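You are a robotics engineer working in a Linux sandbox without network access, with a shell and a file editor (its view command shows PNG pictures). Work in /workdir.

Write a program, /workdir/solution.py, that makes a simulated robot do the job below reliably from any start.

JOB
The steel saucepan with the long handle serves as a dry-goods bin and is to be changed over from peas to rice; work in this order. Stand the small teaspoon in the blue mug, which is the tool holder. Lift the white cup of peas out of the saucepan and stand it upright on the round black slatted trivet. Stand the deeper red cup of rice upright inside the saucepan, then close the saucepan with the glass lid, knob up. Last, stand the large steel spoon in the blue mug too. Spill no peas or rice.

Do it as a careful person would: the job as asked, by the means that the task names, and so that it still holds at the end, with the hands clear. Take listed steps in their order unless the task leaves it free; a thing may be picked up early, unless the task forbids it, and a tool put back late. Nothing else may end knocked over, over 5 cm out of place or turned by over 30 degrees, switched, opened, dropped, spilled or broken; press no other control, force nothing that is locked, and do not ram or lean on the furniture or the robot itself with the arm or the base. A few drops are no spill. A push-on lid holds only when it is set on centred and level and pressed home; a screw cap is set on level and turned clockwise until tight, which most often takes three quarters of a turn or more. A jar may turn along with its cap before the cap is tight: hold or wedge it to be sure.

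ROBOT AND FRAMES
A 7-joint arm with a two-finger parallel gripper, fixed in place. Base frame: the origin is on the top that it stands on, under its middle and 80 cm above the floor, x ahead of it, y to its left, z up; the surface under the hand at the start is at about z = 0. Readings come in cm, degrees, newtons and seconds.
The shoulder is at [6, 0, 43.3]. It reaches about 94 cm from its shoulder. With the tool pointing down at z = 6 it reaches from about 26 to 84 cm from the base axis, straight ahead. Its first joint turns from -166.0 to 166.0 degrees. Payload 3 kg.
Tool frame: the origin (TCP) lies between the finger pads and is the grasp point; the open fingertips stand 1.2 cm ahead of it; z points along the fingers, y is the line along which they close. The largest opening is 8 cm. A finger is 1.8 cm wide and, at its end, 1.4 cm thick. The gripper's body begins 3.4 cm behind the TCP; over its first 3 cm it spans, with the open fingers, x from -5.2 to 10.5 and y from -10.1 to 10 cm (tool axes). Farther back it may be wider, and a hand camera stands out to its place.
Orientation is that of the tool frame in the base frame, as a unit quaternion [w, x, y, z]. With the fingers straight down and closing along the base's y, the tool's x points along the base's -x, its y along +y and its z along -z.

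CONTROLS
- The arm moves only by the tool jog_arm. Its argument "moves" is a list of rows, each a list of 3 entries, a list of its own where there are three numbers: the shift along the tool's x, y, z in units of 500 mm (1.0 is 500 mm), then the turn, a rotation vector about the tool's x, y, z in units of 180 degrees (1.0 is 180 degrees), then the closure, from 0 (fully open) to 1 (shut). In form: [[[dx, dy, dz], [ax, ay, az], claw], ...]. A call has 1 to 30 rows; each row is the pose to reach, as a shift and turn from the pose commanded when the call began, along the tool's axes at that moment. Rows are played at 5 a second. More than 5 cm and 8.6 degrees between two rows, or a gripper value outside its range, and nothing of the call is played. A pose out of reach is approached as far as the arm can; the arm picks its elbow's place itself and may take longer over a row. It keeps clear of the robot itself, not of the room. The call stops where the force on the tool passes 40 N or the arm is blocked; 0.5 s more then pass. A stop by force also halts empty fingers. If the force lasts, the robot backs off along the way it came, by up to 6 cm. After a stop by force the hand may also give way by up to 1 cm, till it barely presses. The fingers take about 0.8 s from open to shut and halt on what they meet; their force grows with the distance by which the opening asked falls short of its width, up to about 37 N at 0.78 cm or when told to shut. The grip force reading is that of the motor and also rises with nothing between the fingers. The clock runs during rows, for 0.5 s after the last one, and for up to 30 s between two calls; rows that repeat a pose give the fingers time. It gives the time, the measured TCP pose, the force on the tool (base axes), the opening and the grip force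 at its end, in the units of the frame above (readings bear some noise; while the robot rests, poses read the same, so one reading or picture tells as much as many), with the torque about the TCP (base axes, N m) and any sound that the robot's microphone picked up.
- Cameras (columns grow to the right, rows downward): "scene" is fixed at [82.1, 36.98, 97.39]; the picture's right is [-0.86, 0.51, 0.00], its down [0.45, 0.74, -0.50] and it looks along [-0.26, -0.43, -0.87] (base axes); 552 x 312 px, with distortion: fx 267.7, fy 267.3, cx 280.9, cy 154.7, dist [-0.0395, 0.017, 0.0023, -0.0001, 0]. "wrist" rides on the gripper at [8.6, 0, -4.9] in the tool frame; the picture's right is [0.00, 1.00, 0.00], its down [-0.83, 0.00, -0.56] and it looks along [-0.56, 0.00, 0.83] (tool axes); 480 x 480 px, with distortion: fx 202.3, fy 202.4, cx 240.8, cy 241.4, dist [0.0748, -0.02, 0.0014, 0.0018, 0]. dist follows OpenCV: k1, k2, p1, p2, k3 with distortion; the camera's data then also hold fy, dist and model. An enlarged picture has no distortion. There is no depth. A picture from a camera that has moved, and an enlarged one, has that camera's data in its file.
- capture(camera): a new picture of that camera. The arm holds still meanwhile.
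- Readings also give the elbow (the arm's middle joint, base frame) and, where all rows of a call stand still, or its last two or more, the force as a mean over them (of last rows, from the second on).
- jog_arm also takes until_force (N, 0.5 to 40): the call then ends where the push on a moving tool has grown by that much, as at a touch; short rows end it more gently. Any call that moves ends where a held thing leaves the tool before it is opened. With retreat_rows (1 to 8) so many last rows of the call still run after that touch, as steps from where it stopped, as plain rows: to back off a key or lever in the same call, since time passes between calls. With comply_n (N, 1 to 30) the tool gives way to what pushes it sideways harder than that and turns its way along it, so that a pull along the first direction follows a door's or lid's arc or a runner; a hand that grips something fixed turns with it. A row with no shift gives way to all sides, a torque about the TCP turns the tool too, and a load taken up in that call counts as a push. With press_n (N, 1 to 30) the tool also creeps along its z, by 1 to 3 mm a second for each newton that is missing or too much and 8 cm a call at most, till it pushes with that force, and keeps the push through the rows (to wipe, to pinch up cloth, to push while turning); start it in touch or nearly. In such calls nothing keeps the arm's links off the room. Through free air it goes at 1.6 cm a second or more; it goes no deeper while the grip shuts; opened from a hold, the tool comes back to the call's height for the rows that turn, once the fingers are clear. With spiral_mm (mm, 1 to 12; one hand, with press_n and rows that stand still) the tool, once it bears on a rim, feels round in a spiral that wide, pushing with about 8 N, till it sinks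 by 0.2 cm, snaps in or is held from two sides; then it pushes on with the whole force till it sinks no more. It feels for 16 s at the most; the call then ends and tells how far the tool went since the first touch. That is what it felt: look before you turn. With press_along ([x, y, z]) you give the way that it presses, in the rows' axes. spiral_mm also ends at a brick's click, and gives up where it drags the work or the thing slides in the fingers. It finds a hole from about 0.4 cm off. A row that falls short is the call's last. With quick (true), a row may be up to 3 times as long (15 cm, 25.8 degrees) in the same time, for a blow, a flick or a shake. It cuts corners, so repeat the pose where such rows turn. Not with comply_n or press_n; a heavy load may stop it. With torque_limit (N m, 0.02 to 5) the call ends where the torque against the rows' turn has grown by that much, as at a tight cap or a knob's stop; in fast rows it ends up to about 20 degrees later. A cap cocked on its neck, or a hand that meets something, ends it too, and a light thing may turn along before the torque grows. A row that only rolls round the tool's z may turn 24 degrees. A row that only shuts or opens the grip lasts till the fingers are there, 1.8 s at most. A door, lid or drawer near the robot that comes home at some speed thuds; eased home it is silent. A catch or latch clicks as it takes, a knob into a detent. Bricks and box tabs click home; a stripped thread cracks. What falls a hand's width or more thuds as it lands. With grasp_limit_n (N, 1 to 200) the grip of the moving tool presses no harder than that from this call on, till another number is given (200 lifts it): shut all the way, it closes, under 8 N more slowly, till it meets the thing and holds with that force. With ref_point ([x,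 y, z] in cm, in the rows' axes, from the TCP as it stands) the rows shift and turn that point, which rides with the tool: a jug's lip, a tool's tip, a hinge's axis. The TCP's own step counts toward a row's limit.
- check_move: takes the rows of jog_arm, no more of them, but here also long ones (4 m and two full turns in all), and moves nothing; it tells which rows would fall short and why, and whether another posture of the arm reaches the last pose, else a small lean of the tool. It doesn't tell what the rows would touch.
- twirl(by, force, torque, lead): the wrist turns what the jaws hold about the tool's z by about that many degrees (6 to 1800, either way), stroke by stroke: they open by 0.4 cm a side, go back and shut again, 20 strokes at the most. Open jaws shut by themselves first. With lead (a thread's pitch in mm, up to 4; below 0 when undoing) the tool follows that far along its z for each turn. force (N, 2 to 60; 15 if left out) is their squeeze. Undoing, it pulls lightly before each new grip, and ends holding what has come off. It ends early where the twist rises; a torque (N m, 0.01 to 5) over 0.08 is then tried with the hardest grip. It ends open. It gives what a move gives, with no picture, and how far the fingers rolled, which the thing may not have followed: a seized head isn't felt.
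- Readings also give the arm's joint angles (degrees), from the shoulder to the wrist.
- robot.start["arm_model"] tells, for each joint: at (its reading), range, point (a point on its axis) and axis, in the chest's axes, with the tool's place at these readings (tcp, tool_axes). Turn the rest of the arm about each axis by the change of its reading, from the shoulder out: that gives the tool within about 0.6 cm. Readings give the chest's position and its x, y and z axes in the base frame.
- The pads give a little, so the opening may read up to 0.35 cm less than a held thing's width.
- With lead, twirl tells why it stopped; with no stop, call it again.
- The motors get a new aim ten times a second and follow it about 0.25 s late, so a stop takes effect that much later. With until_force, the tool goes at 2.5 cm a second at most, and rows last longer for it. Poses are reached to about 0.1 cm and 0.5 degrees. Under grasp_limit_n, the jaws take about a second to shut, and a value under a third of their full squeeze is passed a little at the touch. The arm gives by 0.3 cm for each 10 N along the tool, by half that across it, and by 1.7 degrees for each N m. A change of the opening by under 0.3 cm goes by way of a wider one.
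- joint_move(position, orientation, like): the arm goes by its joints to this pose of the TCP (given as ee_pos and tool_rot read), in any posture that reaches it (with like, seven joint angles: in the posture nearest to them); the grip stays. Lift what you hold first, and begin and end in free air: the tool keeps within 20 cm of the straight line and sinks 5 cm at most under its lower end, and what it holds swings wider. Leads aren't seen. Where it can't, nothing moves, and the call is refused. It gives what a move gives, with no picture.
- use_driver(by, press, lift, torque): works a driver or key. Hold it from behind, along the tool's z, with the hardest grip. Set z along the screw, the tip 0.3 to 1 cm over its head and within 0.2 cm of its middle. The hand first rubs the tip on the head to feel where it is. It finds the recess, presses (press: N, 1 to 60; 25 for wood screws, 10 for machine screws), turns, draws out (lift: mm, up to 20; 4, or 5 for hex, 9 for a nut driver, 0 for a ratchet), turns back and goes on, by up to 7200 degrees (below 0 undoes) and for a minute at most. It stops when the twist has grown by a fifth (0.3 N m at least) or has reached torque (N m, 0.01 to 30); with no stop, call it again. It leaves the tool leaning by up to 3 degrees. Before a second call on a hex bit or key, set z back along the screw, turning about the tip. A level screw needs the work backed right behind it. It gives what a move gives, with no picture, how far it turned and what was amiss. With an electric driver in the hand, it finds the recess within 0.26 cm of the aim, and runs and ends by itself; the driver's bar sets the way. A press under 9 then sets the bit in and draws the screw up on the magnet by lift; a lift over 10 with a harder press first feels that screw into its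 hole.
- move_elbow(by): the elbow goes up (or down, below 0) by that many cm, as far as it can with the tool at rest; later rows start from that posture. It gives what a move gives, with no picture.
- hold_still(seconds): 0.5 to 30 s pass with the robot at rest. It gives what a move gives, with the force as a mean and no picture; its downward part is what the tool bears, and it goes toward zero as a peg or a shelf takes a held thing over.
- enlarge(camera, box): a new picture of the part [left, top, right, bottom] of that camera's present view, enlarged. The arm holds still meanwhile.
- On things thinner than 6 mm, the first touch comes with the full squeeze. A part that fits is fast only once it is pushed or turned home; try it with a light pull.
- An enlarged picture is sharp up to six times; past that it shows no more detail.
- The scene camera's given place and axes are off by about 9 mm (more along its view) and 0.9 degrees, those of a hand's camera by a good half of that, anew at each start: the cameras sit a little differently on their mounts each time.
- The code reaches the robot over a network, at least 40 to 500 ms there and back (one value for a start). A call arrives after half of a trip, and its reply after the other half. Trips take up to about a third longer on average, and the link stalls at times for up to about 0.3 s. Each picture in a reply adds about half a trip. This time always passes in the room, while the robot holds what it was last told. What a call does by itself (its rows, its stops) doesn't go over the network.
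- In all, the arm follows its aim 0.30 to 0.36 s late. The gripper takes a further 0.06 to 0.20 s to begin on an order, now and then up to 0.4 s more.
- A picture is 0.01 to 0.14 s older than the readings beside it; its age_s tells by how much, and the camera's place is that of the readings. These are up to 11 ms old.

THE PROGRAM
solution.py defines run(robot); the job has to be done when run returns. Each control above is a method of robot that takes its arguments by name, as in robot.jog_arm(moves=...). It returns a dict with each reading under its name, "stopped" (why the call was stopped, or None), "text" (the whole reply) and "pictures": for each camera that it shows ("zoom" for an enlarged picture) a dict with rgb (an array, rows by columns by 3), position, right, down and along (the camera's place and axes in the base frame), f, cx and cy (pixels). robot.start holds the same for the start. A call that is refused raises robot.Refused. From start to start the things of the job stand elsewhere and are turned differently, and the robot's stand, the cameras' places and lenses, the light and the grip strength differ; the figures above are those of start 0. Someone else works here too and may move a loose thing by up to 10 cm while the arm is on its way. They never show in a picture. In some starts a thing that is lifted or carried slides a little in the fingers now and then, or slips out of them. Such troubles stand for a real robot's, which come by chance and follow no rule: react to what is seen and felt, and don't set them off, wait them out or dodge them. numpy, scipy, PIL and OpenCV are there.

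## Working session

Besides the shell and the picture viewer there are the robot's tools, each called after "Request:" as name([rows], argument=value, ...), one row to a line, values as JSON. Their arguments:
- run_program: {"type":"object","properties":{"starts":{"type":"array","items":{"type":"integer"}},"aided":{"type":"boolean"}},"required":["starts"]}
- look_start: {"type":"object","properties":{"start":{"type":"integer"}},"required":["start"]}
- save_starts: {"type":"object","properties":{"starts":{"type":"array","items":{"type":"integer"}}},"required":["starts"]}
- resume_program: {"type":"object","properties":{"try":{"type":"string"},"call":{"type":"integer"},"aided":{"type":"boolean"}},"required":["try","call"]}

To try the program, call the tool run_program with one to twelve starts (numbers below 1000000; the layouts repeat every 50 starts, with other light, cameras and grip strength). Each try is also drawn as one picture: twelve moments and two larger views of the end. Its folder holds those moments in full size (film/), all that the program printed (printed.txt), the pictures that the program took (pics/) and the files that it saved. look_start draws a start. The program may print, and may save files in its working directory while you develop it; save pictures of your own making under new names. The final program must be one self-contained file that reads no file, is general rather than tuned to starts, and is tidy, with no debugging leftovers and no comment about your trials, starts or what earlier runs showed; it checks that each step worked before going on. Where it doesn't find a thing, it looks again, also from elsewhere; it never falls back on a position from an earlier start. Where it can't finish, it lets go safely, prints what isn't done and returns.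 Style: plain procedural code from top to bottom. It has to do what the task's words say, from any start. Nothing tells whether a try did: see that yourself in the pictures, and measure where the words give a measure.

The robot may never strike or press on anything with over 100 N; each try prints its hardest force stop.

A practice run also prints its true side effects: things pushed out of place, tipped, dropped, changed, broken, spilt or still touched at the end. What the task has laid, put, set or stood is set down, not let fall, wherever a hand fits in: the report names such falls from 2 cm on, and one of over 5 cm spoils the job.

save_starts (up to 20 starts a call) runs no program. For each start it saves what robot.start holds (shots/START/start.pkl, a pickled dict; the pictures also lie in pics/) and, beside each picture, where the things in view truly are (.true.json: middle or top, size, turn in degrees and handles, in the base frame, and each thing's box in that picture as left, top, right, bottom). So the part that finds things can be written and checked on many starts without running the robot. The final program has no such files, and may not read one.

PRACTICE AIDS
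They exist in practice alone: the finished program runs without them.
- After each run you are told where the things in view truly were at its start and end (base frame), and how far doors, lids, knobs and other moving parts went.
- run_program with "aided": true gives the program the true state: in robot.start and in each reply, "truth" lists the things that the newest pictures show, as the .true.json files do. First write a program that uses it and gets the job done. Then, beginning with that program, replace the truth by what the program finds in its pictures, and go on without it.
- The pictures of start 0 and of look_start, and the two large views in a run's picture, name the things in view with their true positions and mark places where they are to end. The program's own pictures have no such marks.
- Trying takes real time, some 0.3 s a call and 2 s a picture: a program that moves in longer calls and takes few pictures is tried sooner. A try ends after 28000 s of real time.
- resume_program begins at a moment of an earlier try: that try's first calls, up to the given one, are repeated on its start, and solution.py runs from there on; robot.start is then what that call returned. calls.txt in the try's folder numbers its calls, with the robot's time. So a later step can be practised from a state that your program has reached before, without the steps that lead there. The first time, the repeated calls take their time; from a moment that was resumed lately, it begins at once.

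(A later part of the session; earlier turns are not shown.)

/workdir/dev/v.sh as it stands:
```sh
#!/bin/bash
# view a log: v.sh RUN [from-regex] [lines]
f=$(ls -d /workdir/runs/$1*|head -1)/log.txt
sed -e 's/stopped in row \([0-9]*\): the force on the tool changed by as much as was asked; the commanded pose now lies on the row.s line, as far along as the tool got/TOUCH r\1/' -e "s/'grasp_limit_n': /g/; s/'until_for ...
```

View /tmp/o.png

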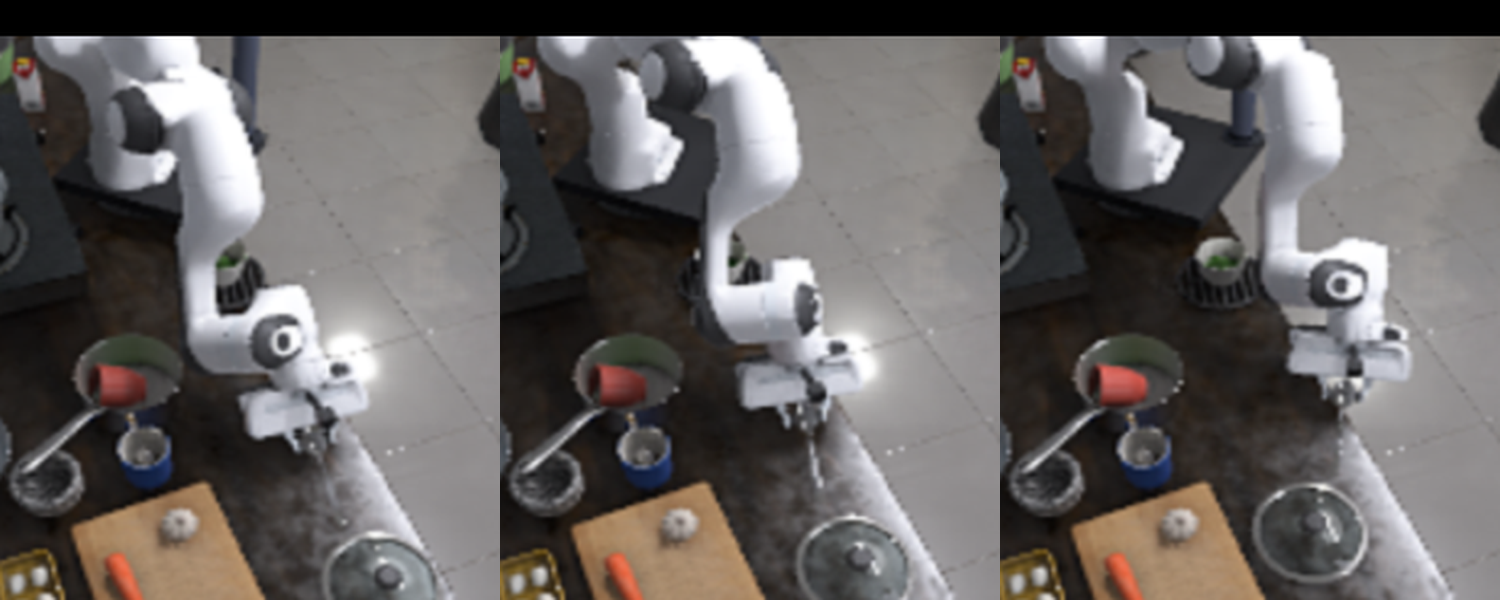

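```bash
cd /workdir; dev/v.sh 056_start21 "search ('pea cup" 40 260 | grep -v "^[0-9]* check"; echo; dev/v.sh 056_start18 "search ('rice cup" 16 200
```

```text
 * search ('pea cup',[57.0,-19.12,0.5,0.0],0.79) 0.0s
 * plan_cup_pinch [[53.1,-16.9,7.4,-119.9,0.0,8.0]] 0.2s
59 travel<line_up [53.1,-16.91,17.36] F [0.5,0.5,0.3] w 7.93 
60 take<move_cup {g200} [53.12,-16.92,17.45] F [0.9,0.8,-0.3] w 2.19 
61 lower<take {u5} [53.07,-16.8,7.55] F [1.4,-0.7,3.6] w 2.11 
 * search ('pea cup',[57.15,-19.65,0.5,0.0],0.5) 0.0s
63 grip<take {g200} [52.96,-16.82,7.44] F [-0.1,0.3,1.3] w 0.43 cupofpeas([56.8,-19.0,4.3],180.0,0)
64 take<move_cup [53.03,-16.84,9.38] F [1.3,-0.3,-1.4] w 0.43 cupofpeas([56.9,-19.0,6.2],179.0,1)
 * plan_set_down [[32.6,-0.1,8.7,-29.9,0.0,8.0]] 2.6s
70 travel<line_up [49.53,-14.03,19.77] F [0.7,-0.4,0.1] w 0.0 f21.5 stopped in row 8: the held thing left the tool; the commanded pose is now the measured one cupofpeas([55.4,-18.2,4.6],-157.0,64)
71 back_off [49.64,-14.12,25.76] F [0.1,0.0,0.9] w 0.0 f21.9 
72 back_off {g200} [49.65,-14.13,25.76] F [0.1,-0.5,0.3] w 8.0 
 * plan_cup_pinch [[53.1,-16.9,7.4,-119.9,0.0,8.0]] 0.2s
74 travel<line_up [53.15,-16.86,17.4] F [0.6,0.1,0.4] w 8.0 
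75 move_elbow
 * search ('pea cup',[44.37,-30.22,0.5,0.0],0.03) 0.0s
78 travel<look_around_for [56.93,-19.27,44.4] F [0.1,-0.3,0.1] w 8.0 
79 move_elbow
 * search ('pea cup',[55.22,-18.72,0.0,0.0],0.45) 0.1s
 * search ('pea cup',[56.47,-15.9,1.8,0.0],0.41) 0.1s
 * plan_cup_pinch [[55.2,-14.2,6.9,180.1,0.0,8.0]] 0.3s
82 travel<line_up [56.18,-17.03,44.47] F [-0.1,0.1,0.2] w 8.0 
83 travel<line_up [55.41,-14.85,44.33] F [0.3,0.3,0.4] w 8.0 
84 travel<line_up [55.02,-14.12,16.93] F [0.2,-0.6,-0.6] w 8.0 
85 move_elbow
 * search ('pea cup',[57.02,-18.75,0.0,0.0],0.34) 0.1s
88 travel<look_around_for [55.09,-18.83,43.97] F [0.7,-1.0,-0.4] w 8.0 
89 move_elbow
 * search ('pea cup',[56.12,-17.07,0.0,0.0],0.45) 0.1s
 * search ('pea cup',[55.39,-19.3,1.8,0.0],0.46) 0.1s
 * plan_cup_pinch [[51.5,-17.1,8.7,-119.9,0.0,8.0]] 0.3s
92 travel<line_up [53.56,-18.07,43.99] F [-0.1,0.0,-1.4] w 8.0 
93 travel<line_up [51.92,-17.19,43.93] F [-0.5,-0.2,0.4] w 8.0 
94 travel<line_up [51.27,-17.04,18.67] F [0.4,0.0,0.5] w 8.0 
95 move_elbow
96 take<move_cup {g200} [51.54,-17.05,18.68] F [-0.2,-0.5,-0.3] w 2.22 
```

View /workdir/runs/056_start21/film.png

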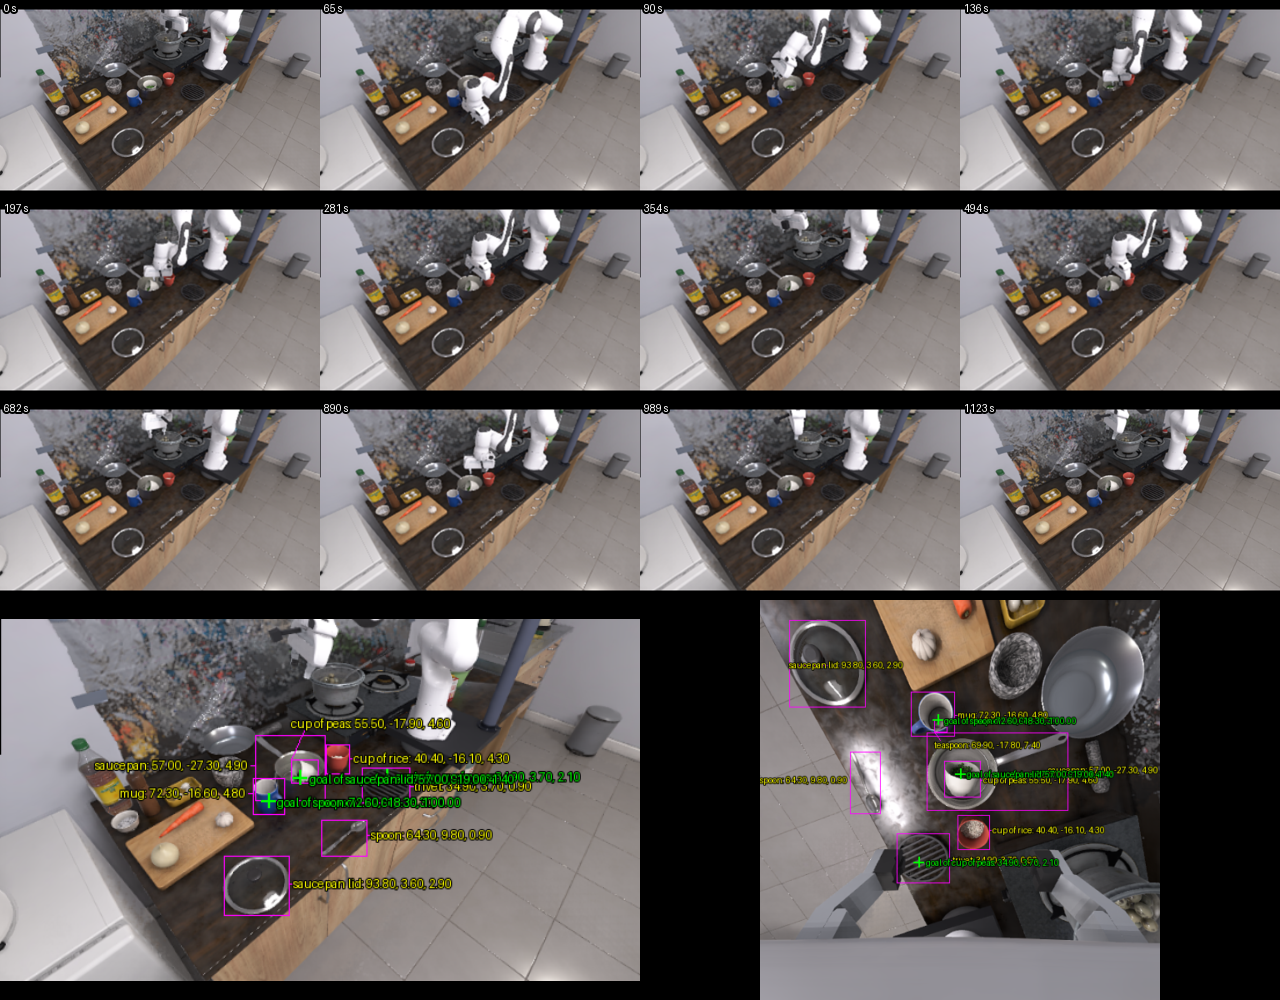

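```bash
cd /workdir; cat > /tmp/t.py <<'E'
import numpy as np
from scipy.spatial.transform import Rotation
def run(robot):
    r=robot.start
    def show(r):
        t=[t for t in r.get('truth',[]) if t['name']=='cup of peas']
        print(r['time_s'],r['ee_pos'],r['contact_force'],r['ft_torque'],r['grip_width'],r['finger_force'],[(x['centre'],x['tilt']) for x in t],(r['stopped'] or '')[:40])
    show(r)
    for k in range(10):
        w,x,y,z=r['tool_rot']; F=Rotation.from_quat([x,y,z,w]).as_matrix()
        d=np.array([0,0,1.0 if k<4 else 2.0])@F/50
        r=robot.jog_arm(moves=[[d.tolist(),[0,0,0],1.0]]*2); show(r)
E
cp /tmp/t.py solution.py; sed -n '60,72p' runs/056_start21/calls.txt
```

```text
60 131.0 s jog_arm
61 136.0 s jog_arm
62 136.1 s capture
63 138.2 s jog_arm
64 140.0 s jog_arm
65 140.2 s check_move
66 140.4 s check_move
67 140.6 s check_move
68 140.7 s check_move
69 140.9 s check_move
70 143.0 s jog_arm
71 144.8 s jog_arm
72 146.6 s jog_arm
```

Request:
resume_program(try="056_start21", call=69, aided=true)

```text
start 21: the program ran to its end; ended at 152 s after 10 calls; force stops 0; side effects: cup of peas was let fall 3 cm into its place; picture: runs/057_start21/film.png
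truly, at the start (base frame, cm): teaspoon middle [69.0, 3.0, 0.7], turned 180.0 degrees; mug middle [72.3, -16.6, 4.8], turned 98.0 degrees; cup of peas middle [57.0, -19.0, 4.3], turned 180.0 degrees; trivet middle [34.9, 3.7, 0.9], turned 96.0 degrees; cup of rice middle [40.4, -16.1, 4.3], turned -43.0 degrees; saucepan middle [57.0, -27.3, 4.9], turned -90.0 degrees; saucepan lid middle [93.8, 3.6, 2.9], turned 144.0 degrees; spoon middle [64.3, 9.8, 0.9], turned 176.0 degrees; aluminium pot middle [15.0, -41.5, 18.4], turned 180.0 degrees; quail egg middle [16.8, -45.9, 20.0], turned 25.0 degrees; left burner knob middle [15.0, -18.9, 5.1], turned to 0.0 degrees (shut 0.0, open 160.0); skimmer middle [6.3, -38.5, 24.2], turned 149.0 degrees; quail egg middle [12.8, -46.3, 20.3], turned -171.0 degrees
truly, at the end (base frame, cm): teaspoon middle [69.9, -17.7, 7.4], turned -17.0 degrees; mug middle [72.3, -16.6, 4.8], turned 98.0 degrees; cup of peas middle [54.0, -17.8, 4.3], turned -173.0 degrees; trivet middle [34.9, 3.7, 0.9], turned 96.0 degrees; cup of rice middle [40.4, -16.1, 4.3], turned -43.0 degrees; saucepan middle [57.0, -27.3, 4.9], turned -90.0 degrees; saucepan lid middle [93.8, 3.6, 2.9], turned 144.0 degrees; spoon middle [64.3, 9.8, 0.9], turned 176.0 degrees; mortar middle [75.0, -38.0, 4.3], turned 180.0 degrees; garlic bulb middle [88.0, -21.0, 4.4], turned -160.0 degrees; left burner knob middle [15.0, -18.9, 5.1], turned to 0.0 degrees (shut 0.0, open 160.0); steel bowl middle [65.0, -52.0, 4.3], turned 180.0 degrees
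truly, parts that move: left burner knob turns from 0 (shut) to 160 (open) degrees: 0 at the start, 0 to 0 on the way, 0 at the end; left pot cupboard door turns from 0 (shut) to 108 (open) degrees: 0 at the start, 0 to 0 on the way, 0 at the end; right pot cupboard door turns from 0 (shut) to 108 (open) degrees: 0 at the start, 0 to 0 on the way, 0 at the end
140.6 [53.03, -16.89, 9.64] [0.2, 0.7, -2.1] [0.05, 0.07, 0.0] 0.48 31.5 [([56.9, -19.1, 6.2], 0)] 
141.7 [52.94, -16.83, 10.65] [-0.3, -0.3, -1.0] [0.06, 0.03, -0.02] 0.48 32.2 [([56.8, -19.0, 7.2], 0)] 
142.9 [52.98, -16.82, 11.71] [0.3, 0.2, -1.6] [0.03, 0.07, 0.01] 0.48 32.0 [([56.9, -19.0, 8.2], 0)] 
144.1 [52.97, -16.8, 12.71] [-0.1, 0.1, 0.1] [0.0, 0.0, 0.01] 0.0 24.1 [([54.0, -17.8, 4.3], 0)] 
144.9 [52.94, -16.77, 12.73] [-0.8, 0.0, 0.1] [-0.03, 0.01, 0.01] 0.0 24.1 [([54.0, -17.8, 4.3], 0)] stopped in row 2: the held thing left th
146.1 [52.92, -16.82, 14.64] [-0.3, 0.2, 0.2] [0.0, 0.01, 0.04] 0.0 24.1 [([54.0, -17.8, 4.3], 0)] 
147.3 [52.89, -16.84, 16.64] [-0.9, 0.3, 0.1] [0.0, 0.01, 0.03] 0.0 23.9 [([54.0, -17.8, 4.3], 0)] 
148.5 [52.94, -16.78, 18.67] [0.1, 0.5, 0.3] [0.02, -0.02, 0.0] 0.0 24.6 [([54.0, -17.8, 4.3], 0)] 
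149.6 [52.94, -16.78, 20.63] [0.3, -0.1, 0.0] [0.0, 0.04, 0.0] 0.0 23.9 [([54.0, -17.8, 4.3], 0)] 
150.8 [52.91, -16.87, 22.61] [-1.1, -0.2, 0.2] [0.0, -0.03, 0.0] 0.0 23.7 [([54.0, -17.8, 4.3], 0)] 
152.0 [52.92, -16.86, 24.62] [-0.1, -0.2, -0.4] [-0.02, -0.02, 0.03] 0.0 24.3 [([54.0, -17.8, 4.3], 0)]
```

```bash
cd /workdir; dev/v.sh 056_start18 "plan_set_down" 4000 330 | awk '/check \[/{c++; if(c>3) next} !/check \[/{c=0} {print}' | head -42
```

```text
65 check ['plan_set_down'] would fall short: row 6 (row 6: joint 3,7 at its end (1 is at the shoulder); short by 2.0 cm and 0.0 degrees; another posture of the arm reaches the last pose)
 * plan_set_down [[30.7,9.3,8.7,164.7,0.0,8.0]] 0.8s
67 travel<line_up [30.71,9.34,13.79] F [-0.1,0.7,-1.9] w 0.26 f22.2 cupofpeas([29.6,5.0,10.7],165.0,0)
68 move_elbow
 * search ('trivet',[29.36,4.79,0.0,0.0],0.52) 0.1s
 * plan_set_down [[30.5,9.1,8.7,164.7,0.0,8.0]] 0.3s
71 travel<line_up [30.57,9.13,13.65] F [0.2,0.3,-1.7] w 0.26 f21.6 cupofpeas([29.4,4.8,10.6],165.0,0)
72 lower<set_down {u5} [30.66,9.17,10.17] F [-0.1,0.1,-2.4] w 0.26 f21.7 cupofpeas([29.5,4.9,7.1],165.0,0)
 * search ('trivet',[29.33,4.81,0.0,0.0],0.5) 0.1s
74 touch<set_down {u4} [30.52,9.23,8.71] F [0.4,0.5,-1.6] w 0.26 f22.0 TOUCH r13 cupofpeas([29.4,4.9,5.6],165.0,0)
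75 release<set_down {g200} [30.51,9.22,8.68] F [-0.1,-0.2,0.0] w 1.97 
76 withdraw<set_down [30.4,9.21,12.73] F [0.3,1.2,0.7] w 1.97 
77 withdraw<set_down [30.46,9.24,15.53] F [0.0,0.6,1.2] w 8.01 OOR 
 * search ('pea cup',[29.28,4.91,1.8,0.0],0.83) 0.1s
79 check ['plan_cup_pinch'] would fall short: row 1 (row 1: joint 4 at its end (1 is at the shoulder); short by 1.9 cm and 0.0 degrees; another posture of the arm reaches the last pose)
80 check ['plan_cup_pinch'] would fall short: row 1,2,3 (row 1: joint 4 at its end (1 is at the shoulder); short by 1.9 cm and 0.0 degrees; another posture of the arm reaches the last pose)
81 check ['plan_cup_pinch'] would fall short: row 1 (row 1: joint 4 at its end (1 is at the shoulder); short by 1.9 cm and 0.0 degrees; another posture of the arm reaches the last pose)
 * plan_cup_pinch None 3.3s
94 check ['look_around_for'] would fall short: row 1,2 (row 1: joint 4 at its end (1 is at the shoulder); short by 6.5 cm and 0.0 degrees; another posture of the arm reaches the last pose)
95 check ['look_around_for'] would fall short: row 1,2 (row 1: joint 4 at its end (1 is at the shoulder); short by 6.5 cm and 0.0 degrees; another posture of the arm reaches the last pose)
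96 check ['look_around_for'] would fall short: row 1,2,3 (row 1: joint 4 at its end (1 is at the shoulder); short by 6.5 cm and 0.0 degrees; another posture of the arm reaches the last pose)
194 back_off [30.46,9.24,15.53] F [-0.2,-0.3,-0.1] w 8.01 OOR 
195 back_off {g200} [30.53,9.24,15.62] F [0.5,-0.2,0.3] w 8.01 OOR 
196 check ['plan_cup_pinch'] would fall short: row 1 (row 1: joint 4 at its end (1 is at the shoulder); short by 1.9 cm and 0.0 degrees; another posture of the arm reaches the last pose)
197 check ['plan_cup_pinch'] would fall short: row 1,2,3 (row 1: joint 4 at its end (1 is at the shoulder); short by 1.9 cm and 0.0 degrees; another posture of the arm reaches the last pose)
198 check ['plan_cup_pinch'] would fall short: row 1 (row 1: joint 4 at its end (1 is at the shoulder); short by 1.9 cm and 0.0 degrees; another posture of the arm reaches the last pose)
 * plan_cup_pinch None 3.2s
211 check ['look_around_for'] would fall short: row 1,2 (row 1: joint 4 at its end (1 is at the shoulder); short by 6.6 cm and 0.0 degrees; another posture of the arm reaches the last pose)
212 check ['look_around_for'] would fall short: row 1,2 (row 1: joint 4 at its end (1 is at the shoulder); short by 6.6 cm and 0.0 degrees; another posture of the arm reaches the last pose)
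213 check ['look_around_for'] would fall short: row 1,2 (row 1: joint 4 at its end (1 is at the shoulder); short by 6.6 cm and 0.0 degrees; another posture of the arm reaches the last pose)
311 back_off [30.53,9.24,15.62] F [0.6,-1.1,-0.1] w 8.01 OOR 
312 back_off {g200} [30.53,9.24,15.62] F [0.5,0.6,-0.1] w 8.01 OOR 
313 check ['plan_cup_pinch'] would fall short: row 1 (row 1: joint 4 at its end (1 is at the shoulder); short by 1.9 cm and 0.0 degrees; another posture of the arm reaches the last pose)
314 check ['plan_cup_pinch'] would fall short: row 1,2,3 (row 1: joint 4 at its end (1 is at the shoulder); short by 1.9 cm and 0.0 degrees; another posture of the arm reaches the last pose)
315 check ['plan_cup_pinch'] would fall short: row 1 (row 1: joint 4 at its end (1 is at the shoulder); short by 1.9 cm and 0.0 degrees; another posture of the arm reaches the last pose)
 * plan_cup_pinch None 3.8s
328 check ['look_around_for'] would fall short: row 1,2 (row 1: joint 4 at its end (1 is at the shoulder); short by 6.5 cm and 0.0 degrees; another posture of the arm reaches the last pose)
329 check ['look_around_for'] would fall short: row 1,2 (row 1: joint 4 at its end (1 is at the shoulder); short by 6.5 cm and 0.0 degrees; another posture of the arm reaches the last pose)
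330 check ['look_around_for'] would fall short: row 1,2 (row 1: joint 4 at its end (1 is at the shoulder); short by 6.5 cm and 0.0 degrees; another posture of the arm reaches the last pose)
428 back_off [30.53,9.24,15.62] F [-0.4,0.3,1.1] w 8.01 OOR 
429 back_off {g200} [30.53,9.24,15.62] F [0.7,-0.2,0.2] w 8.01 OOR 
430 check ['plan_cup_pinch'] would fall short: row 1 (row 1: joint 4 at its end (1 is at the shoulder); short by 1.9 cm and 0.0 degrees; another posture of the arm reaches the last pose)
```

```bash
cd /workdir; dev/v.sh 056_start15 "read_survey" 4000 230 | awk '/check \[/{c++; if(c>1) next} !/check \[/{c=0} {print}' | grep -v move_elbow | head -75
```

```text
 * read_survey ([],[0.27,0.39,-0.38,0.21,0.09,-0.08],[56.2,13.7,0.0,89.9]) 110.6s
 * plan_pinch None 0.0s
 * plan_pinch None 0.0s
 * plan_spoon_drag [[59.6,-0.2,2.2,179.8,0.0,0.0],[59.6,1.8,2.2,179.8,0.0,0.0]] 19.1s
17 travel<line_up [59.45,-0.12,12.16] F [-0.2,-0.2,0.6] w 7.98 
 * search ('teaspoon',[54.85,0.09,0.0,355.82],0.69) 10.3s
 * plan_spoon_drag [[59.4,-0.2,2.2,179.7,0.0,0.0],[59.4,1.8,2.2,179.7,0.0,0.0]] 10.7s
21 travel<line_up [59.48,-0.34,12.24] F [0.1,0.4,-0.1] w 7.98 
22 drag<take_spoon {g200} [59.41,-0.23,12.21] F [-0.6,-0.7,0.6] w 0.11 
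23 lower<drag {u5} [59.39,-0.19,3.77] F [-0.4,-0.8,0.0] w 0.11 teaspoon([61.9,-2.3,0.7],-6.0,18)
 * search ('teaspoon',[61.83,-2.48,0.0,352.93],0.53) 8.4s
25 back_off [59.39,-0.21,9.81] F [-0.2,0.2,0.2] w 0.11 
26 back_off {g200} [59.47,-0.22,15.71] F [0.0,-0.2,0.4] w 7.94 
 * plan_pinch None 0.0s
 * plan_pinch None 0.0s
 * plan_spoon_drag [[66.4,-3.0,2.2,132.1,0.0,0.0],[66.5,-1.0,2.2,132.1,0.0,0.0]] 5.3s
28 travel<line_up [66.28,-3.24,12.3] F [-0.2,-0.8,-0.3] w 7.94 
 * search ('teaspoon',[61.78,-2.31,0.0,352.0],0.59) 5.2s
 * plan_spoon_drag [[66.3,-2.9,2.2,132.2,0.0,0.0],[66.4,-0.9,2.2,132.2,0.0,0.0]] 6.1s
32 travel<line_up [66.36,-2.89,12.3] F [0.5,-0.2,0.2] w 7.94 
33 drag<take_spoon {g200} [66.32,-2.97,12.12] F [0.2,0.4,0.7] w 0.15 
34 lower<drag {u5} [66.32,-2.82,3.92] F [0.1,-0.4,-0.6] w 0.15 
 * search ('teaspoon',[61.61,-2.38,0.0,350.7],0.54) 6.2s
36 touch<drag {u2} [66.38,-2.95,2.32] F [0.2,0.2,0.3] w 0.14 TOUCH r13 teaspoon([61.9,-2.2,0.7],-7.0,4)
37 drag<take_spoon {p4} [66.39,-2.94,2.27] F [-0.1,-0.7,3.8] w 0.14 
38 drag<take_spoon {p4} [66.4,-1.15,2.27] F [-0.1,-1.0,4.4] w 0.14 teaspoon([61.9,-0.4,0.7],-7.0,2)
39 withdraw<drag [66.27,-0.91,5.07] F [0.2,0.3,-0.1] w 0.15 teaspoon([61.8,-0.3,0.7],-7.0,0)
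40 withdraw<drag [66.34,-0.83,13.1] F [0.5,-0.4,0.2] w 7.99 
 * search ('teaspoon',[61.72,-0.34,0.0,353.0],0.59) 3.3s
 * plan_pinch [[57.9,0.1,1.2,-7.0,0.0,0.0]] 1.0s
 * plan_pinch [[57.9,0.1,1.2,-7.0,0.0,0.0]] 0.2s
44 travel<line_up [58.58,-0.01,13.13] F [-0.9,-0.5,0.3] w 7.99 
45 travel<line_up [57.72,0.17,11.1] F [-0.6,0.1,1.2] w 7.99 
 * search ('teaspoon',[61.97,-0.39,0.0,353.3],0.71) 2.4s
 * plan_pinch [[58.2,0.1,1.2,-6.7,0.0,0.0]] 0.9s
49 travel<line_up [58.24,0.05,11.25] F [0.8,-0.6,-0.1] w 7.99 
50 take_spoon<stand_spoon {g200} [58.13,0.09,11.18] F [-0.3,-0.2,1.0] w 0.26 
51 lower<take_spoon {u5} [58.1,0.01,2.34] F [-0.5,-0.1,-0.5] w 0.26 
 * search ('teaspoon',[55.05,6.42,0.0,-0.39],0.28) 3.7s
53 touch<pinch_lightly {u3} [58.2,0.0,1.91] F [0.4,0.2,-0.2] w 0.26 TOUCH r6 teaspoon([61.9,-0.3,0.7],-7.0,3)
54 pinch_lightly<take_spoon [58.2,-0.05,2.53] F [0.7,-0.2,0.5] w 0.26 teaspoon([61.9,-0.4,0.7],-7.0,5)
55 pinch_lightly<take_spoon [58.2,-0.05,2.52] F [-0.7,0.1,0.3] w 2.06 
56 touch<pinch_lightly {u2} [58.21,0.06,1.26] F [0.6,-0.5,-0.4] w 2.06 TOUCH r11 
57 pinch_lightly<take_spoon [58.16,-0.03,1.23] F [0.1,0.2,0.2] w 0.93 teaspoon([61.9,-0.4,0.7],-6.0,1)
58 pinch_lightly<take_spoon [58.16,-0.03,1.23] F [0.7,0.7,1.7] w 1.42 
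59 pinch_lightly<take_spoon [58.16,-0.03,1.23] F [-0.2,-1.1,1.2] w 0.86 
60 pinch_lightly<take_spoon [58.16,-0.03,1.23] F [1.0,0.3,-0.1] w 1.36 
61 pinch_lightly<take_spoon [58.16,-0.03,1.23] F [0.3,-0.4,1.2] w 0.82 f3.8 
62 pinch_lightly<take_spoon [58.16,-0.04,1.23] F [0.8,0.2,0.0] w 1.35 
63 pinch_lightly<take_spoon [58.16,-0.03,1.23] F [-0.1,-0.1,0.4] w 0.91 
64 pinch_lightly<take_spoon [58.16,-0.03,1.23] F [-0.1,-0.6,0.3] w 1.28 
65 pinch_lightly<take_spoon [58.16,-0.02,1.23] F [0.0,-0.3,0.2] w 1.15 stopped in row 2: the held thing left the tool; the commanded pose is now the measured one 
66 pinch_lightly<take_spoon [58.16,-0.02,1.23] F [0.4,-1.1,-0.8] w 1.21 
67 pinch_lightly<take_spoon [58.16,-0.02,1.23] F [-0.6,-0.4,0.4] w 0.82 f7.3 
68 pinch_lightly<take_spoon [58.16,-0.02,1.23] F [-0.6,0.2,-0.2] w 1.18 
69 pinch_lightly<take_spoon [58.17,-0.01,1.23] F [0.0,0.2,0.0] w 0.81 f6.1 
70 pinch_lightly<take_spoon [58.17,-0.01,1.23] F [0.4,0.5,0.0] w 1.17 
71 pinch_lightly<take_spoon [58.17,-0.01,1.23] F [0.4,0.0,0.6] w 0.82 f1.8 
72 take_spoon<stand_spoon [58.11,-0.03,10.66] F [-0.8,0.1,0.5] w 0.83 f2.6 teaspoon([60.0,-0.2,5.9],-7.0,59)
73 take_spoon<stand_spoon [58.11,-0.03,10.66] F [-0.2,0.7,-0.1] w 0.76 
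74 take_spoon<stand_spoon [57.95,0.04,12.66] F [-0.6,0.6,0.0] w 0.76 teaspoon([59.8,-0.2,8.0],-7.0,60)
 * plan_into_mug [[60.8,-20.2,23.7,159.8,-41.0,0.0],[60.8,-20.2,12.7,159.8,-41.0,0.0]] 0.5s
76 travel<line_up [58.79,-4.47,23.69] F [-0.5,-1.0,-1.0] w 0.17 stopped in row 11: the held thing left the tool; the commanded pose is now the measured one teaspoon([44.2,-0.4,0.8],33.0,176)
77 back_off [58.78,-4.45,29.65] F [-0.3,-0.4,-0.6] w 0.17 
78 back_off {g200} [58.78,-4.46,29.64] F [-0.3,0.4,0.2] w 8.01 
 * plan_pinch [[58.2,0.1,1.2,-6.7,0.0,0.0]] 0.1s
 * plan_pinch [[58.2,0.1,1.2,-6.7,0.0,0.0]] 0.2s
81 travel<line_up [58.16,0.02,11.3] F [0.9,0.0,-0.3] w 8.01 
 * search ('teaspoon',[56.87,7.91,0.0,345.57],0.33) 2.3s
85 travel<look_around_for [70.73,-9.32,29.44] F [-0.2,-0.3,0.7] w 8.01 
 * search ('teaspoon',[44.55,-0.24,0.0,27.8],0.5) 2.8s
 * plan_pinch None 0.0s
89 travel<look_around_for [46.53,-2.34,22.35] F [-1.0,0.0,0.1] w 8.01 
 * search ('teaspoon',[44.1,-0.54,0.0,36.0],0.54) 3.1s
92 back_off [46.56,-2.25,28.28] F [-1.3,0.1,0.0] w 8.01 
```

```bash
cd /workdir; dev/v.sh 056_start15 "^92 " 4000 200 | grep -v "check \[" | grep -v -E "move_elbow|pinch_lightly<|back_off" | sed -E 's/ F \[[^]]*\]//' | head -85; dev/v.sh 056_start15 "^92 " 4000 200 | grep "check \[" | sed -E 's/^[0-9]* //; s/short by.*//' | sort | uniq -c | sort -rn | head -5
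```

```text
 * plan_pinch None 0.0s
 * plan_pinch None 0.0s
 * plan_spoon_drag [[47.8,2.2,2.2,-42.0,0.0,0.0],[45.9,6.2,2.2,-42.0,0.0,0.0]] 2.5s
95 travel<line_up [47.74,2.07,12.28] w 8.01 
 * search ('teaspoon',[44.02,-0.89,0.0,39.0],0.46) 2.0s
 * plan_spoon_drag [[47.6,2.0,2.2,-42.2,0.0,0.0],[35.5,-1.7,2.2,-42.2,0.0,0.0]] 4.4s
99 travel<line_up [47.59,2.04,12.26] w 8.01 
100 drag<take_spoon {g200} [47.62,2.05,12.26] w 0.26 
101 lower<drag {u5} [47.58,2.07,3.77] w 0.26 
 * search ('teaspoon',[40.95,-3.69,0.0,221.64],0.4) 1.9s
103 touch<drag {u2} [47.7,2.05,2.51] w 0.26 TOUCH r11 
104 drag<take_spoon {p4} [47.71,2.06,2.49] w 0.25 
105 drag<take_spoon {p4} [36.73,-1.41,2.48] w 0.27 f0.6 teaspoon([33.4,-3.8,0.8],33.0,176)
106 drag<take_spoon {p4} [35.42,-1.72,2.47] w 0.27 teaspoon([32.1,-4.2,0.8],33.0,176)
107 withdraw<drag [35.36,-1.68,5.33] w 0.26 
108 withdraw<drag [35.3,-1.56,13.57] w 8.0 
 * search ('teaspoon',[31.78,-4.57,0.0,39.18],0.47) 1.9s
 * plan_pinch [[28.8,-7.0,1.2,39.2,0.0,0.0]] 1.1s
 * plan_pinch [[28.8,-7.0,1.2,39.2,0.0,0.0]] 0.2s
112 travel<line_up [28.87,-7.14,10.99] w 8.0 
 * search ('teaspoon',[31.1,-4.8,0.0,31.25],0.41) 3.2s
177 straighten_arm [28.91,-7.09,26.08] w 8.0 OOR 
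178 joint_move
 * plan_pinch None 0.8s
 * plan_pinch None 0.3s
 * plan_spoon_drag [[35.3,-1.7,2.2,-33.3,0.0,0.0],[35.3,-1.7,2.2,-33.3,0.0,0.0]] 4.2s
182 travel<line_up [35.36,-1.61,16.05] w 8.0 J[-83,-37,104,165,84,36,-25] 
183 travel<line_up [35.34,-1.63,12.27] w 8.0 J[-94,-42,118,161,95,36,-33] 
 * search ('teaspoon',[31.75,-4.65,0.0,38.98],0.48) 2.8s
 * plan_spoon_drag [[35.3,-1.8,2.2,-33.4,0.0,0.0],[35.3,-1.8,2.2,-33.4,0.0,0.0]] 3.9s
187 travel<line_up [35.29,-1.7,12.17] w 8.0 J[-142,-19,157,162,82,7,-32] 
188 drag<take_spoon {g200} [35.29,-1.81,12.22] w 0.26 
189 lower<drag {u5} [35.25,-1.8,3.74] w 0.26 
 * search ('teaspoon',[28.73,-7.22,0.0,218.39],0.47) 2.6s
191 touch<drag {u2} [35.4,-1.8,2.53] w 0.26 TOUCH r10 
192 drag<take_spoon {p4} [35.37,-1.84,2.5] w 0.26 
193 drag<take_spoon {p4} [35.33,-1.81,2.49] w 0.26 
194 withdraw<drag [35.36,-1.78,5.34] w 0.26 
195 withdraw<drag [35.33,-1.82,13.2] w 7.99 
 * search ('teaspoon',[31.73,-4.65,0.0,38.44],0.48) 3.1s
 * plan_pinch [[28.7,-7.0,1.2,38.4,0.0,0.0]] 1.4s
 * plan_pinch [[28.7,-7.0,1.2,38.4,0.0,0.0]] 0.2s
199 travel<line_up [28.72,-6.93,11.39] w 7.99 J[-122,-27,133,166,106,20,-130] 
 * search ('teaspoon',[31.08,-4.77,0.0,31.82],0.42) 3.0s
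264 straighten_arm [28.71,-6.99,15.43] w 7.99 OOR 
265 joint_move
 * plan_pinch None 0.3s
 * plan_pinch None 0.3s
 * plan_spoon_drag [[35.3,-1.8,2.2,-33.5,0.0,0.0],[35.3,-1.8,2.2,-33.5,0.0,0.0]] 2.8s
269 travel<line_up [35.25,-1.94,16.07] w 7.99 J[-84,-37,104,165,84,36,-25] 
270 travel<line_up [35.34,-1.63,12.17] w 7.99 J[-95,-42,118,161,95,36,-32] 
 * search ('teaspoon',[31.75,-4.67,0.0,38.44],0.48) 3.0s
 * plan_spoon_drag [[35.3,-1.8,2.2,-33.5,0.0,0.0],[35.3,-1.8,2.2,-33.5,0.0,0.0]] 3.8s
274 travel<line_up [35.34,-1.78,12.28] w 7.99 J[-143,-18,158,162,81,7,-31] 
275 drag<take_spoon {g200} [35.36,-1.94,12.13] w 0.19 
276 lower<drag {u5} [35.61,-1.82,3.81] w 0.19 
 * search ('teaspoon',[31.5,-4.47,0.0,39.68],0.39) 4.8s
278 touch<drag {u2} [35.3,-1.9,2.5] w 0.19 TOUCH r12 
279 drag<take_spoon {p4} [35.31,-1.9,2.5] w 0.19 
280 drag<take_spoon {p4} [35.34,-1.88,2.5] w 0.16 
281 withdraw<drag [35.28,-1.77,5.36] w 0.19 
282 withdraw<drag [35.36,-1.73,13.31] w 8.0 
 * search ('teaspoon',[31.78,-4.6,0.0,38.25],0.47) 2.0s
 * plan_pinch [[28.8,-7.0,1.2,38.2,0.0,0.0]] 0.8s
 * plan_pinch [[28.8,-7.0,1.2,38.2,0.0,0.0]] 0.1s
286 travel<line_up [28.79,-6.92,11.41] w 8.0 J[-125,-26,135,166,105,18,-130] 
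 * search ('teaspoon',[31.08,-4.77,0.0,31.82],0.41) 1.7s
351 straighten_arm [28.94,-7.12,16.26] w 8.0 OOR 
352 joint_move
 * plan_pinch None 0.2s
 * plan_pinch None 0.2s
 * plan_spoon_drag [[35.4,-1.8,2.2,-33.4,0.0,0.0],[35.4,-1.8,2.2,-33.4,0.0,0.0]] 2.3s
356 travel<line_up [35.34,-1.79,16.02] w 8.0 J[-84,-37,104,165,83,36,-25] 
357 travel<line_up [35.41,-1.68,12.26] w 8.0 J[-95,-41,118,161,95,36,-32] 
 * search ('teaspoon',[31.73,-4.65,0.0,38.82],0.47) 3.4s
 * plan_spoon_drag [[35.3,-1.8,2.2,-33.5,0.0,0.0],[35.3,-1.8,2.2,-33.5,0.0,0.0]] 3.2s
361 travel<line_up [35.29,-1.81,12.24] w 8.0 J[-142,-18,157,162,81,7,-31] 
362 drag<take_spoon {g200} [35.31,-1.8,12.23] w 0.18 
363 lower<drag {u5} [35.26,-1.79,3.62] w 0.18 
 * search ('teaspoon',[28.68,-7.17,0.0,217.64],0.46) 4.6s
365 touch<drag {u2} [35.33,-1.75,2.49] w 0.16 TOUCH r11 
366 drag<take_spoon {p4} [35.34,-1.75,2.48] w 0.16 
367 drag<take_spoon {p4} [35.24,-1.77,2.5] w 0.16 
368 withdraw<drag [35.24,-1.81,5.38] w 0.16 
369 withdraw<drag [35.24,-1.69,13.34] w 7.94 
     80 check ['look_around_for'] would fall short: row 1,2,3 (row 1: joint 4 at its end (1 is at the shoulder); 
     64 check ['look_around_for'] would fall short: row 1,2 (row 1: joint 4 at its end (1 is at the shoulder); 
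     36 check ['look_around_for'] would fall short: row 1,2,3,4 (row 1: joint 4 at its end (1 is at the shoulder); 
     12 check ['look_around_for'] would fall short: row 2,3,4,5,6,7,8 (row 2: joint 6,7 at its end (1 is at the shoulder); 
     12 check ['look_around_for'] would fall short: row 2,3,4,5,6 (row 2: joint 6,7 at its end (1 is at the shoulder); 
```

```bash
cd /workdir; f(){ dev/v.sh $1 "$2" 4000 ${4:-210} | grep -v "check \[" | grep -v -E "move_elbow|pinch_lightly<|back_off" | sed -E 's/ F \[[^]]*\]//' | head -$3; }; echo 26; f 056_start26 "plan_into_mug" 24; echo ...; dev/v.sh 056_start26 read_survey 4000 240 | grep -B6 -A3 "lower.*TOUCH" | head -30
```

```text
26
 * plan_into_mug [[68.3,-23.2,23.7,159.5,-41.0,0.0],[68.3,-23.2,12.7,159.5,-41.0,0.0]] 0.8s
39 travel<line_up [60.0,-11.28,23.87] w 0.76 J[40,24,-48,132,-14,25,-92] teaspoon([60.0,-11.6,18.8],102.0,84)
40 travel<line_up [68.32,-22.99,23.51] w 0.76 teaspoon([69.9,-23.6,18.7],-22.0,101)
 * search ('mug',[71.27,-24.42,0.0,92.0],0.8) 0.1s
 * plan_into_mug [[68.3,-23.3,23.7,159.5,-41.0,0.0],[68.3,-23.3,12.7,159.5,-41.0,0.0]] 1.1s
44 travel<line_up [68.27,-23.34,23.71] w 0.76 teaspoon([69.8,-23.9,18.9],-20.0,100)
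 * measure_hinge [46.8,2.05,1.5] 4.5s
 * plan_into_mug [[69.3,-21.5,24.6,129.5,-52.8,0.0],[69.3,-21.5,13.6,129.5,-52.8,0.0]] 3.2s
51 stand_spoon [69.36,-21.53,24.64] w 0.76 teaspoon([71.0,-23.6,20.3],-51.0,112)
52 touch<stand_spoon {u2} [69.21,-21.57,16.68] w 0.76 teaspoon([70.8,-23.6,12.3],-52.0,112)
53 touch<stand_spoon {u2} [69.27,-21.46,12.15] w 0.76 teaspoon([71.0,-23.5,7.8],-50.0,113)
54 stand_spoon [69.43,-21.36,24.6] w 0.76 teaspoon([71.1,-23.4,20.3],-50.0,113)
 * plan_into_mug [[68.1,-22.9,24.6,159.5,-52.8,0.0],[68.1,-22.9,13.6,159.5,-52.8,0.0]] 0.4s
 * plan_into_mug [[68.1,-22.9,24.6,159.5,-52.8,0.0],[68.1,-22.9,13.6,159.5,-52.8,0.0]] 0.4s
58 travel<line_up [68.49,-22.75,24.4] w 0.76 teaspoon([70.9,-23.7,20.0],-21.0,112)
 * search ('mug',[71.22,-24.42,0.0,92.0],0.76) 0.0s
 * plan_into_mug [[68.0,-22.9,24.6,159.5,-52.8,0.0],[68.0,-22.9,13.6,159.5,-52.8,0.0]] 0.4s
62 travel<line_up [67.86,-22.94,24.58] w 0.76 teaspoon([70.3,-23.9,20.2],-21.0,112)
 * measure_hinge [57.3,2.95,1.0] 4.3s
 * plan_into_mug [[68.2,-23.1,23.9,159.5,-41.8,0.0],[68.2,-23.1,12.9,159.5,-41.8,0.0]] 1.7s
65 stand_spoon [68.29,-23.11,24.04] w 0.76 teaspoon([69.9,-23.7,19.2],-22.0,101)
66 touch<stand_spoon {u2} [68.1,-23.27,16.23] w 0.76 teaspoon([69.7,-23.9,11.4],-22.0,101)
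67 touch<stand_spoon {u2} [68.22,-22.92,12.4] w 0.76 TOUCH r13 teaspoon([69.8,-23.5,7.6],-21.0,101)
 * search ('mug',[71.19,-24.42,0.0,92.0],0.77) 0.0s
...
```

```bash
cd /workdir; f(){ dev/v.sh $1 "$2" 4000 ${4:-210} | grep -v "check \[" | grep -v -E "move_elbow|back_off" | sed -E 's/ F \[[^]]*\]//' ; }; echo 13; f 056_start13 read_survey | tail -22; echo 17; f 056_start17 read_survey | sed -n "/search ('large spoon/,\$p" | grep -A26 -m1 "touch<pinch_lightly" | cut -c1-150
```

```text
13
180 touch<stand_spoon {u2} [73.2,-20.51,24.38] w 1.02 spoon([74.8,-21.1,18.6],-21.0,99)
181 touch<stand_spoon {u2} [73.06,-20.34,19.44] w 1.02 TOUCH r15 spoon([74.3,-20.7,13.6],-18.0,95)
182 stand_spoon [72.95,-20.31,32.34] w 1.02 spoon([74.2,-20.7,26.5],-18.0,95)
 * plan_into_mug [[73.4,-19.8,32.5,163.1,-41.9,0.0],[73.4,-19.8,16.5,163.1,-41.9,0.0]] 0.4s
 * plan_into_mug [[73.4,-19.8,32.5,163.1,-41.9,0.0],[73.4,-19.8,16.5,163.1,-41.9,0.0]] 0.4s
185 travel<line_up [73.51,-19.86,32.52] w 1.02 spoon([74.8,-20.2,26.7],-18.0,95)
 * search ('mug',[76.62,-27.62,0.0,272.0],0.22) 0.1s
188 travel<look_around_for [72.39,-20.33,22.47] w 1.02 spoon([71.5,-20.1,16.6],165.0,73)
 * search ('mug',[74.94,-20.99,0.0,272.0],0.8) 0.1s
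 * plan_into_mug [[73.3,-19.9,32.5,163.1,-41.9,0.0],[73.3,-19.9,16.5,163.1,-41.9,0.0]] 0.7s
192 travel<line_up [73.32,-19.88,32.41] w 1.02 spoon([74.7,-20.3,26.9],-22.0,96)
 * measure_hinge [58.0,4.2,0.0] 7.0s
 * plan_into_mug [[73.3,-19.9,32.5,163.1,-41.9,0.0],[73.3,-19.9,16.5,163.1,-41.9,0.0]] 2.0s
196 stand_spoon [73.41,-19.83,32.51] w 1.02 
197 touch<stand_spoon {u2} [73.29,-19.73,24.52] w 1.02 spoon([74.7,-20.2,19.0],-22.0,97)
198 touch<stand_spoon {u2} [73.32,-19.79,16.55] w 1.02 teaspoon([77.0,-21.6,7.1],166.0,69) spoon([74.5,-20.2,11.0],-19.0,94)
199 touch<stand_spoon {u2} [73.24,-19.91,15.7] w 1.02 TOUCH r5 teaspoon([77.1,-21.9,7.2],162.0,72) spoon([74.4,-20.3,10.2],-20.0,93)
 * search ('mug',[75.67,-28.47,0.0,272.0],0.16) 0.0s
201 release<stand_spoon {g200} [73.24,-19.92,15.7] w 3.02 spoon([77.8,-21.3,8.3],163.0,55)
202 withdraw<stand_spoon [70.56,-19.2,18.68] w 3.02 
203 withdraw<stand_spoon [70.58,-19.25,26.61] w 7.97 
 * search ('large spoon',[81.12,-22.87,0.0,173.5],0.37) 6.3s
17
177 touch<pinch_lightly {u3} [54.8,2.22,1.93] w 0.26 TOUCH r6 
178 pinch_lightly<take_spoon [54.64,2.21,2.53] w 0.26 spoon([49.5,2.1,0.9],-179.0,4)
179 pinch_lightly<take_spoon [54.65,2.21,2.53] w 2.44 
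180 touch<pinch_lightly {u2} [54.87,2.19,1.25] w 2.44 TOUCH r11 
181 pinch_lightly<take_spoon [54.87,2.19,1.25] w 1.24 
182 pinch_lightly<take_spoon [54.84,2.15,1.25] w 1.73 
183 pinch_lightly<take_spoon [54.84,2.14,1.25] w 1.18 f0.8 
184 pinch_lightly<take_spoon [54.84,2.14,1.25] w 1.65 
185 pinch_lightly<take_spoon [54.84,2.14,1.25] w 1.17 
186 pinch_lightly<take_spoon [54.84,2.14,1.25] w 1.64 
187 pinch_lightly<take_spoon [54.84,2.15,1.25] w 1.51 stopped in row 4: the held thing left the tool; the commanded pose is now the measured one 
188 pinch_lightly<take_spoon [54.84,2.14,1.25] w 1.54 
189 pinch_lightly<take_spoon [54.84,2.15,1.25] w 1.07 f9.8 
190 pinch_lightly<take_spoon [54.84,2.15,1.25] w 1.48 
191 pinch_lightly<take_spoon [54.84,2.15,1.25] w 2.45 f0.5 stopped in row 3: the held thing left the tool; the commanded pose is now the measured one 
192 pinch_lightly<take_spoon [54.84,2.14,1.25] w 1.53 
193 pinch_lightly<take_spoon [54.84,2.15,1.24] w 1.09 f9.2 
194 pinch_lightly<take_spoon [54.84,2.15,1.25] w 1.47 
195 pinch_lightly<take_spoon [54.84,2.15,1.25] w 2.45 stopped in row 4: the held thing left the tool; the commanded pose is now the measured one 
196 pinch_lightly<take_spoon [54.84,2.16,1.24] w 1.53 
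197 pinch_lightly<take_spoon [54.84,2.16,1.24] w 1.06 f9.5 
198 pinch_lightly<take_spoon [54.84,2.16,1.24] w 1.49 
199 pinch_lightly<take_spoon [54.84,2.16,1.25] w 2.47 stopped in row 4: the held thing left the tool; the commanded pose is now the measured one 
200 pinch_lightly<take_spoon [54.84,2.17,1.24] w 1.62 
201 release<pinch_lightly {g200} [54.84,2.17,1.24] w 2.21 
 * plan_pinch [[54.7,2.1,1.2,181.3,0.0,0.0]] 0.3s
 * plan_pinch [[54.7,2.1,1.2,181.3,0.0,0.0]] 0.2s
```

```bash
cd /workdir; dev/v.sh 056_start26 read_survey 4000 300 | grep -B5 -A6 -E "^[0-9]* lower.*(stopped|OOR|TOUCH)" | head -30; echo; dev/v.sh 056_start11 read_survey 4000 240 | grep -B7 -A14 -m1 "left the tool" | grep -v pinch_lightly | sed -E 's/ F \[[^]]*\]//'
```

```text
158 check ['plan_set_down'] would fall short: row 2 (row 2: joint 6 at its end (1 is at the shoulder); short by 0.2 cm and 13.0 degrees; another posture of the arm reaches the last pose)
159 check ['plan_set_down'] would fall short: row 2 (row 2: joint 6 at its end (1 is at the shoulder); short by 0.2 cm and 13.0 degrees; another posture of the arm reaches the last pose)
160 check ['plan_set_down'] would fall short: row 2 (row 2: joint 6 at its end (1 is at the shoulder); short by 0.1 cm and 14.0 degrees; another posture of the arm reaches the last pose)
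 * plan_set_down None 5.8s
161 travel<line_up [57.08,-19.03,19.14] F [-0.9,-0.4,-2.3] w 4.0 saucepanlid([57.1,-19.0,17.0],7.0,0)
162 lower<set_down {u5} [57.13,-19.01,16.76] F [-0.1,0.5,-3.2] w 4.0 OOR saucepanlid([57.2,-19.0,14.6],6.0,0)
163 back_off [57.1,-19.09,22.84] F [0.9,-0.8,-3.3] w 4.0 saucepanlid([57.2,-19.1,20.7],7.0,1)
164 check ['plan_set_down'] would fall short: row 4 (row 4: joint 6,7 at its end (1 is at the shoulder); short by 2.1 cm and 1.0 degrees; another posture of the arm reaches the last pose)
165 check ['plan_set_down'] would fall short: row 3,4 (row 3: joint 6 at its end (1 is at the shoulder); short by 3.6 cm and 0.0 degrees; another posture of the arm reaches the last pose)
 * plan_set_down [[57.0,-19.1,14.1,134.1,-42.0,0.0]] 0.6s
167 travel<line_up [57.3,-18.85,19.27] F [0.4,-0.2,-3.1] w 4.0 saucepanlid([57.4,-18.9,17.1],-39.0,0)
168 move_elbow
```

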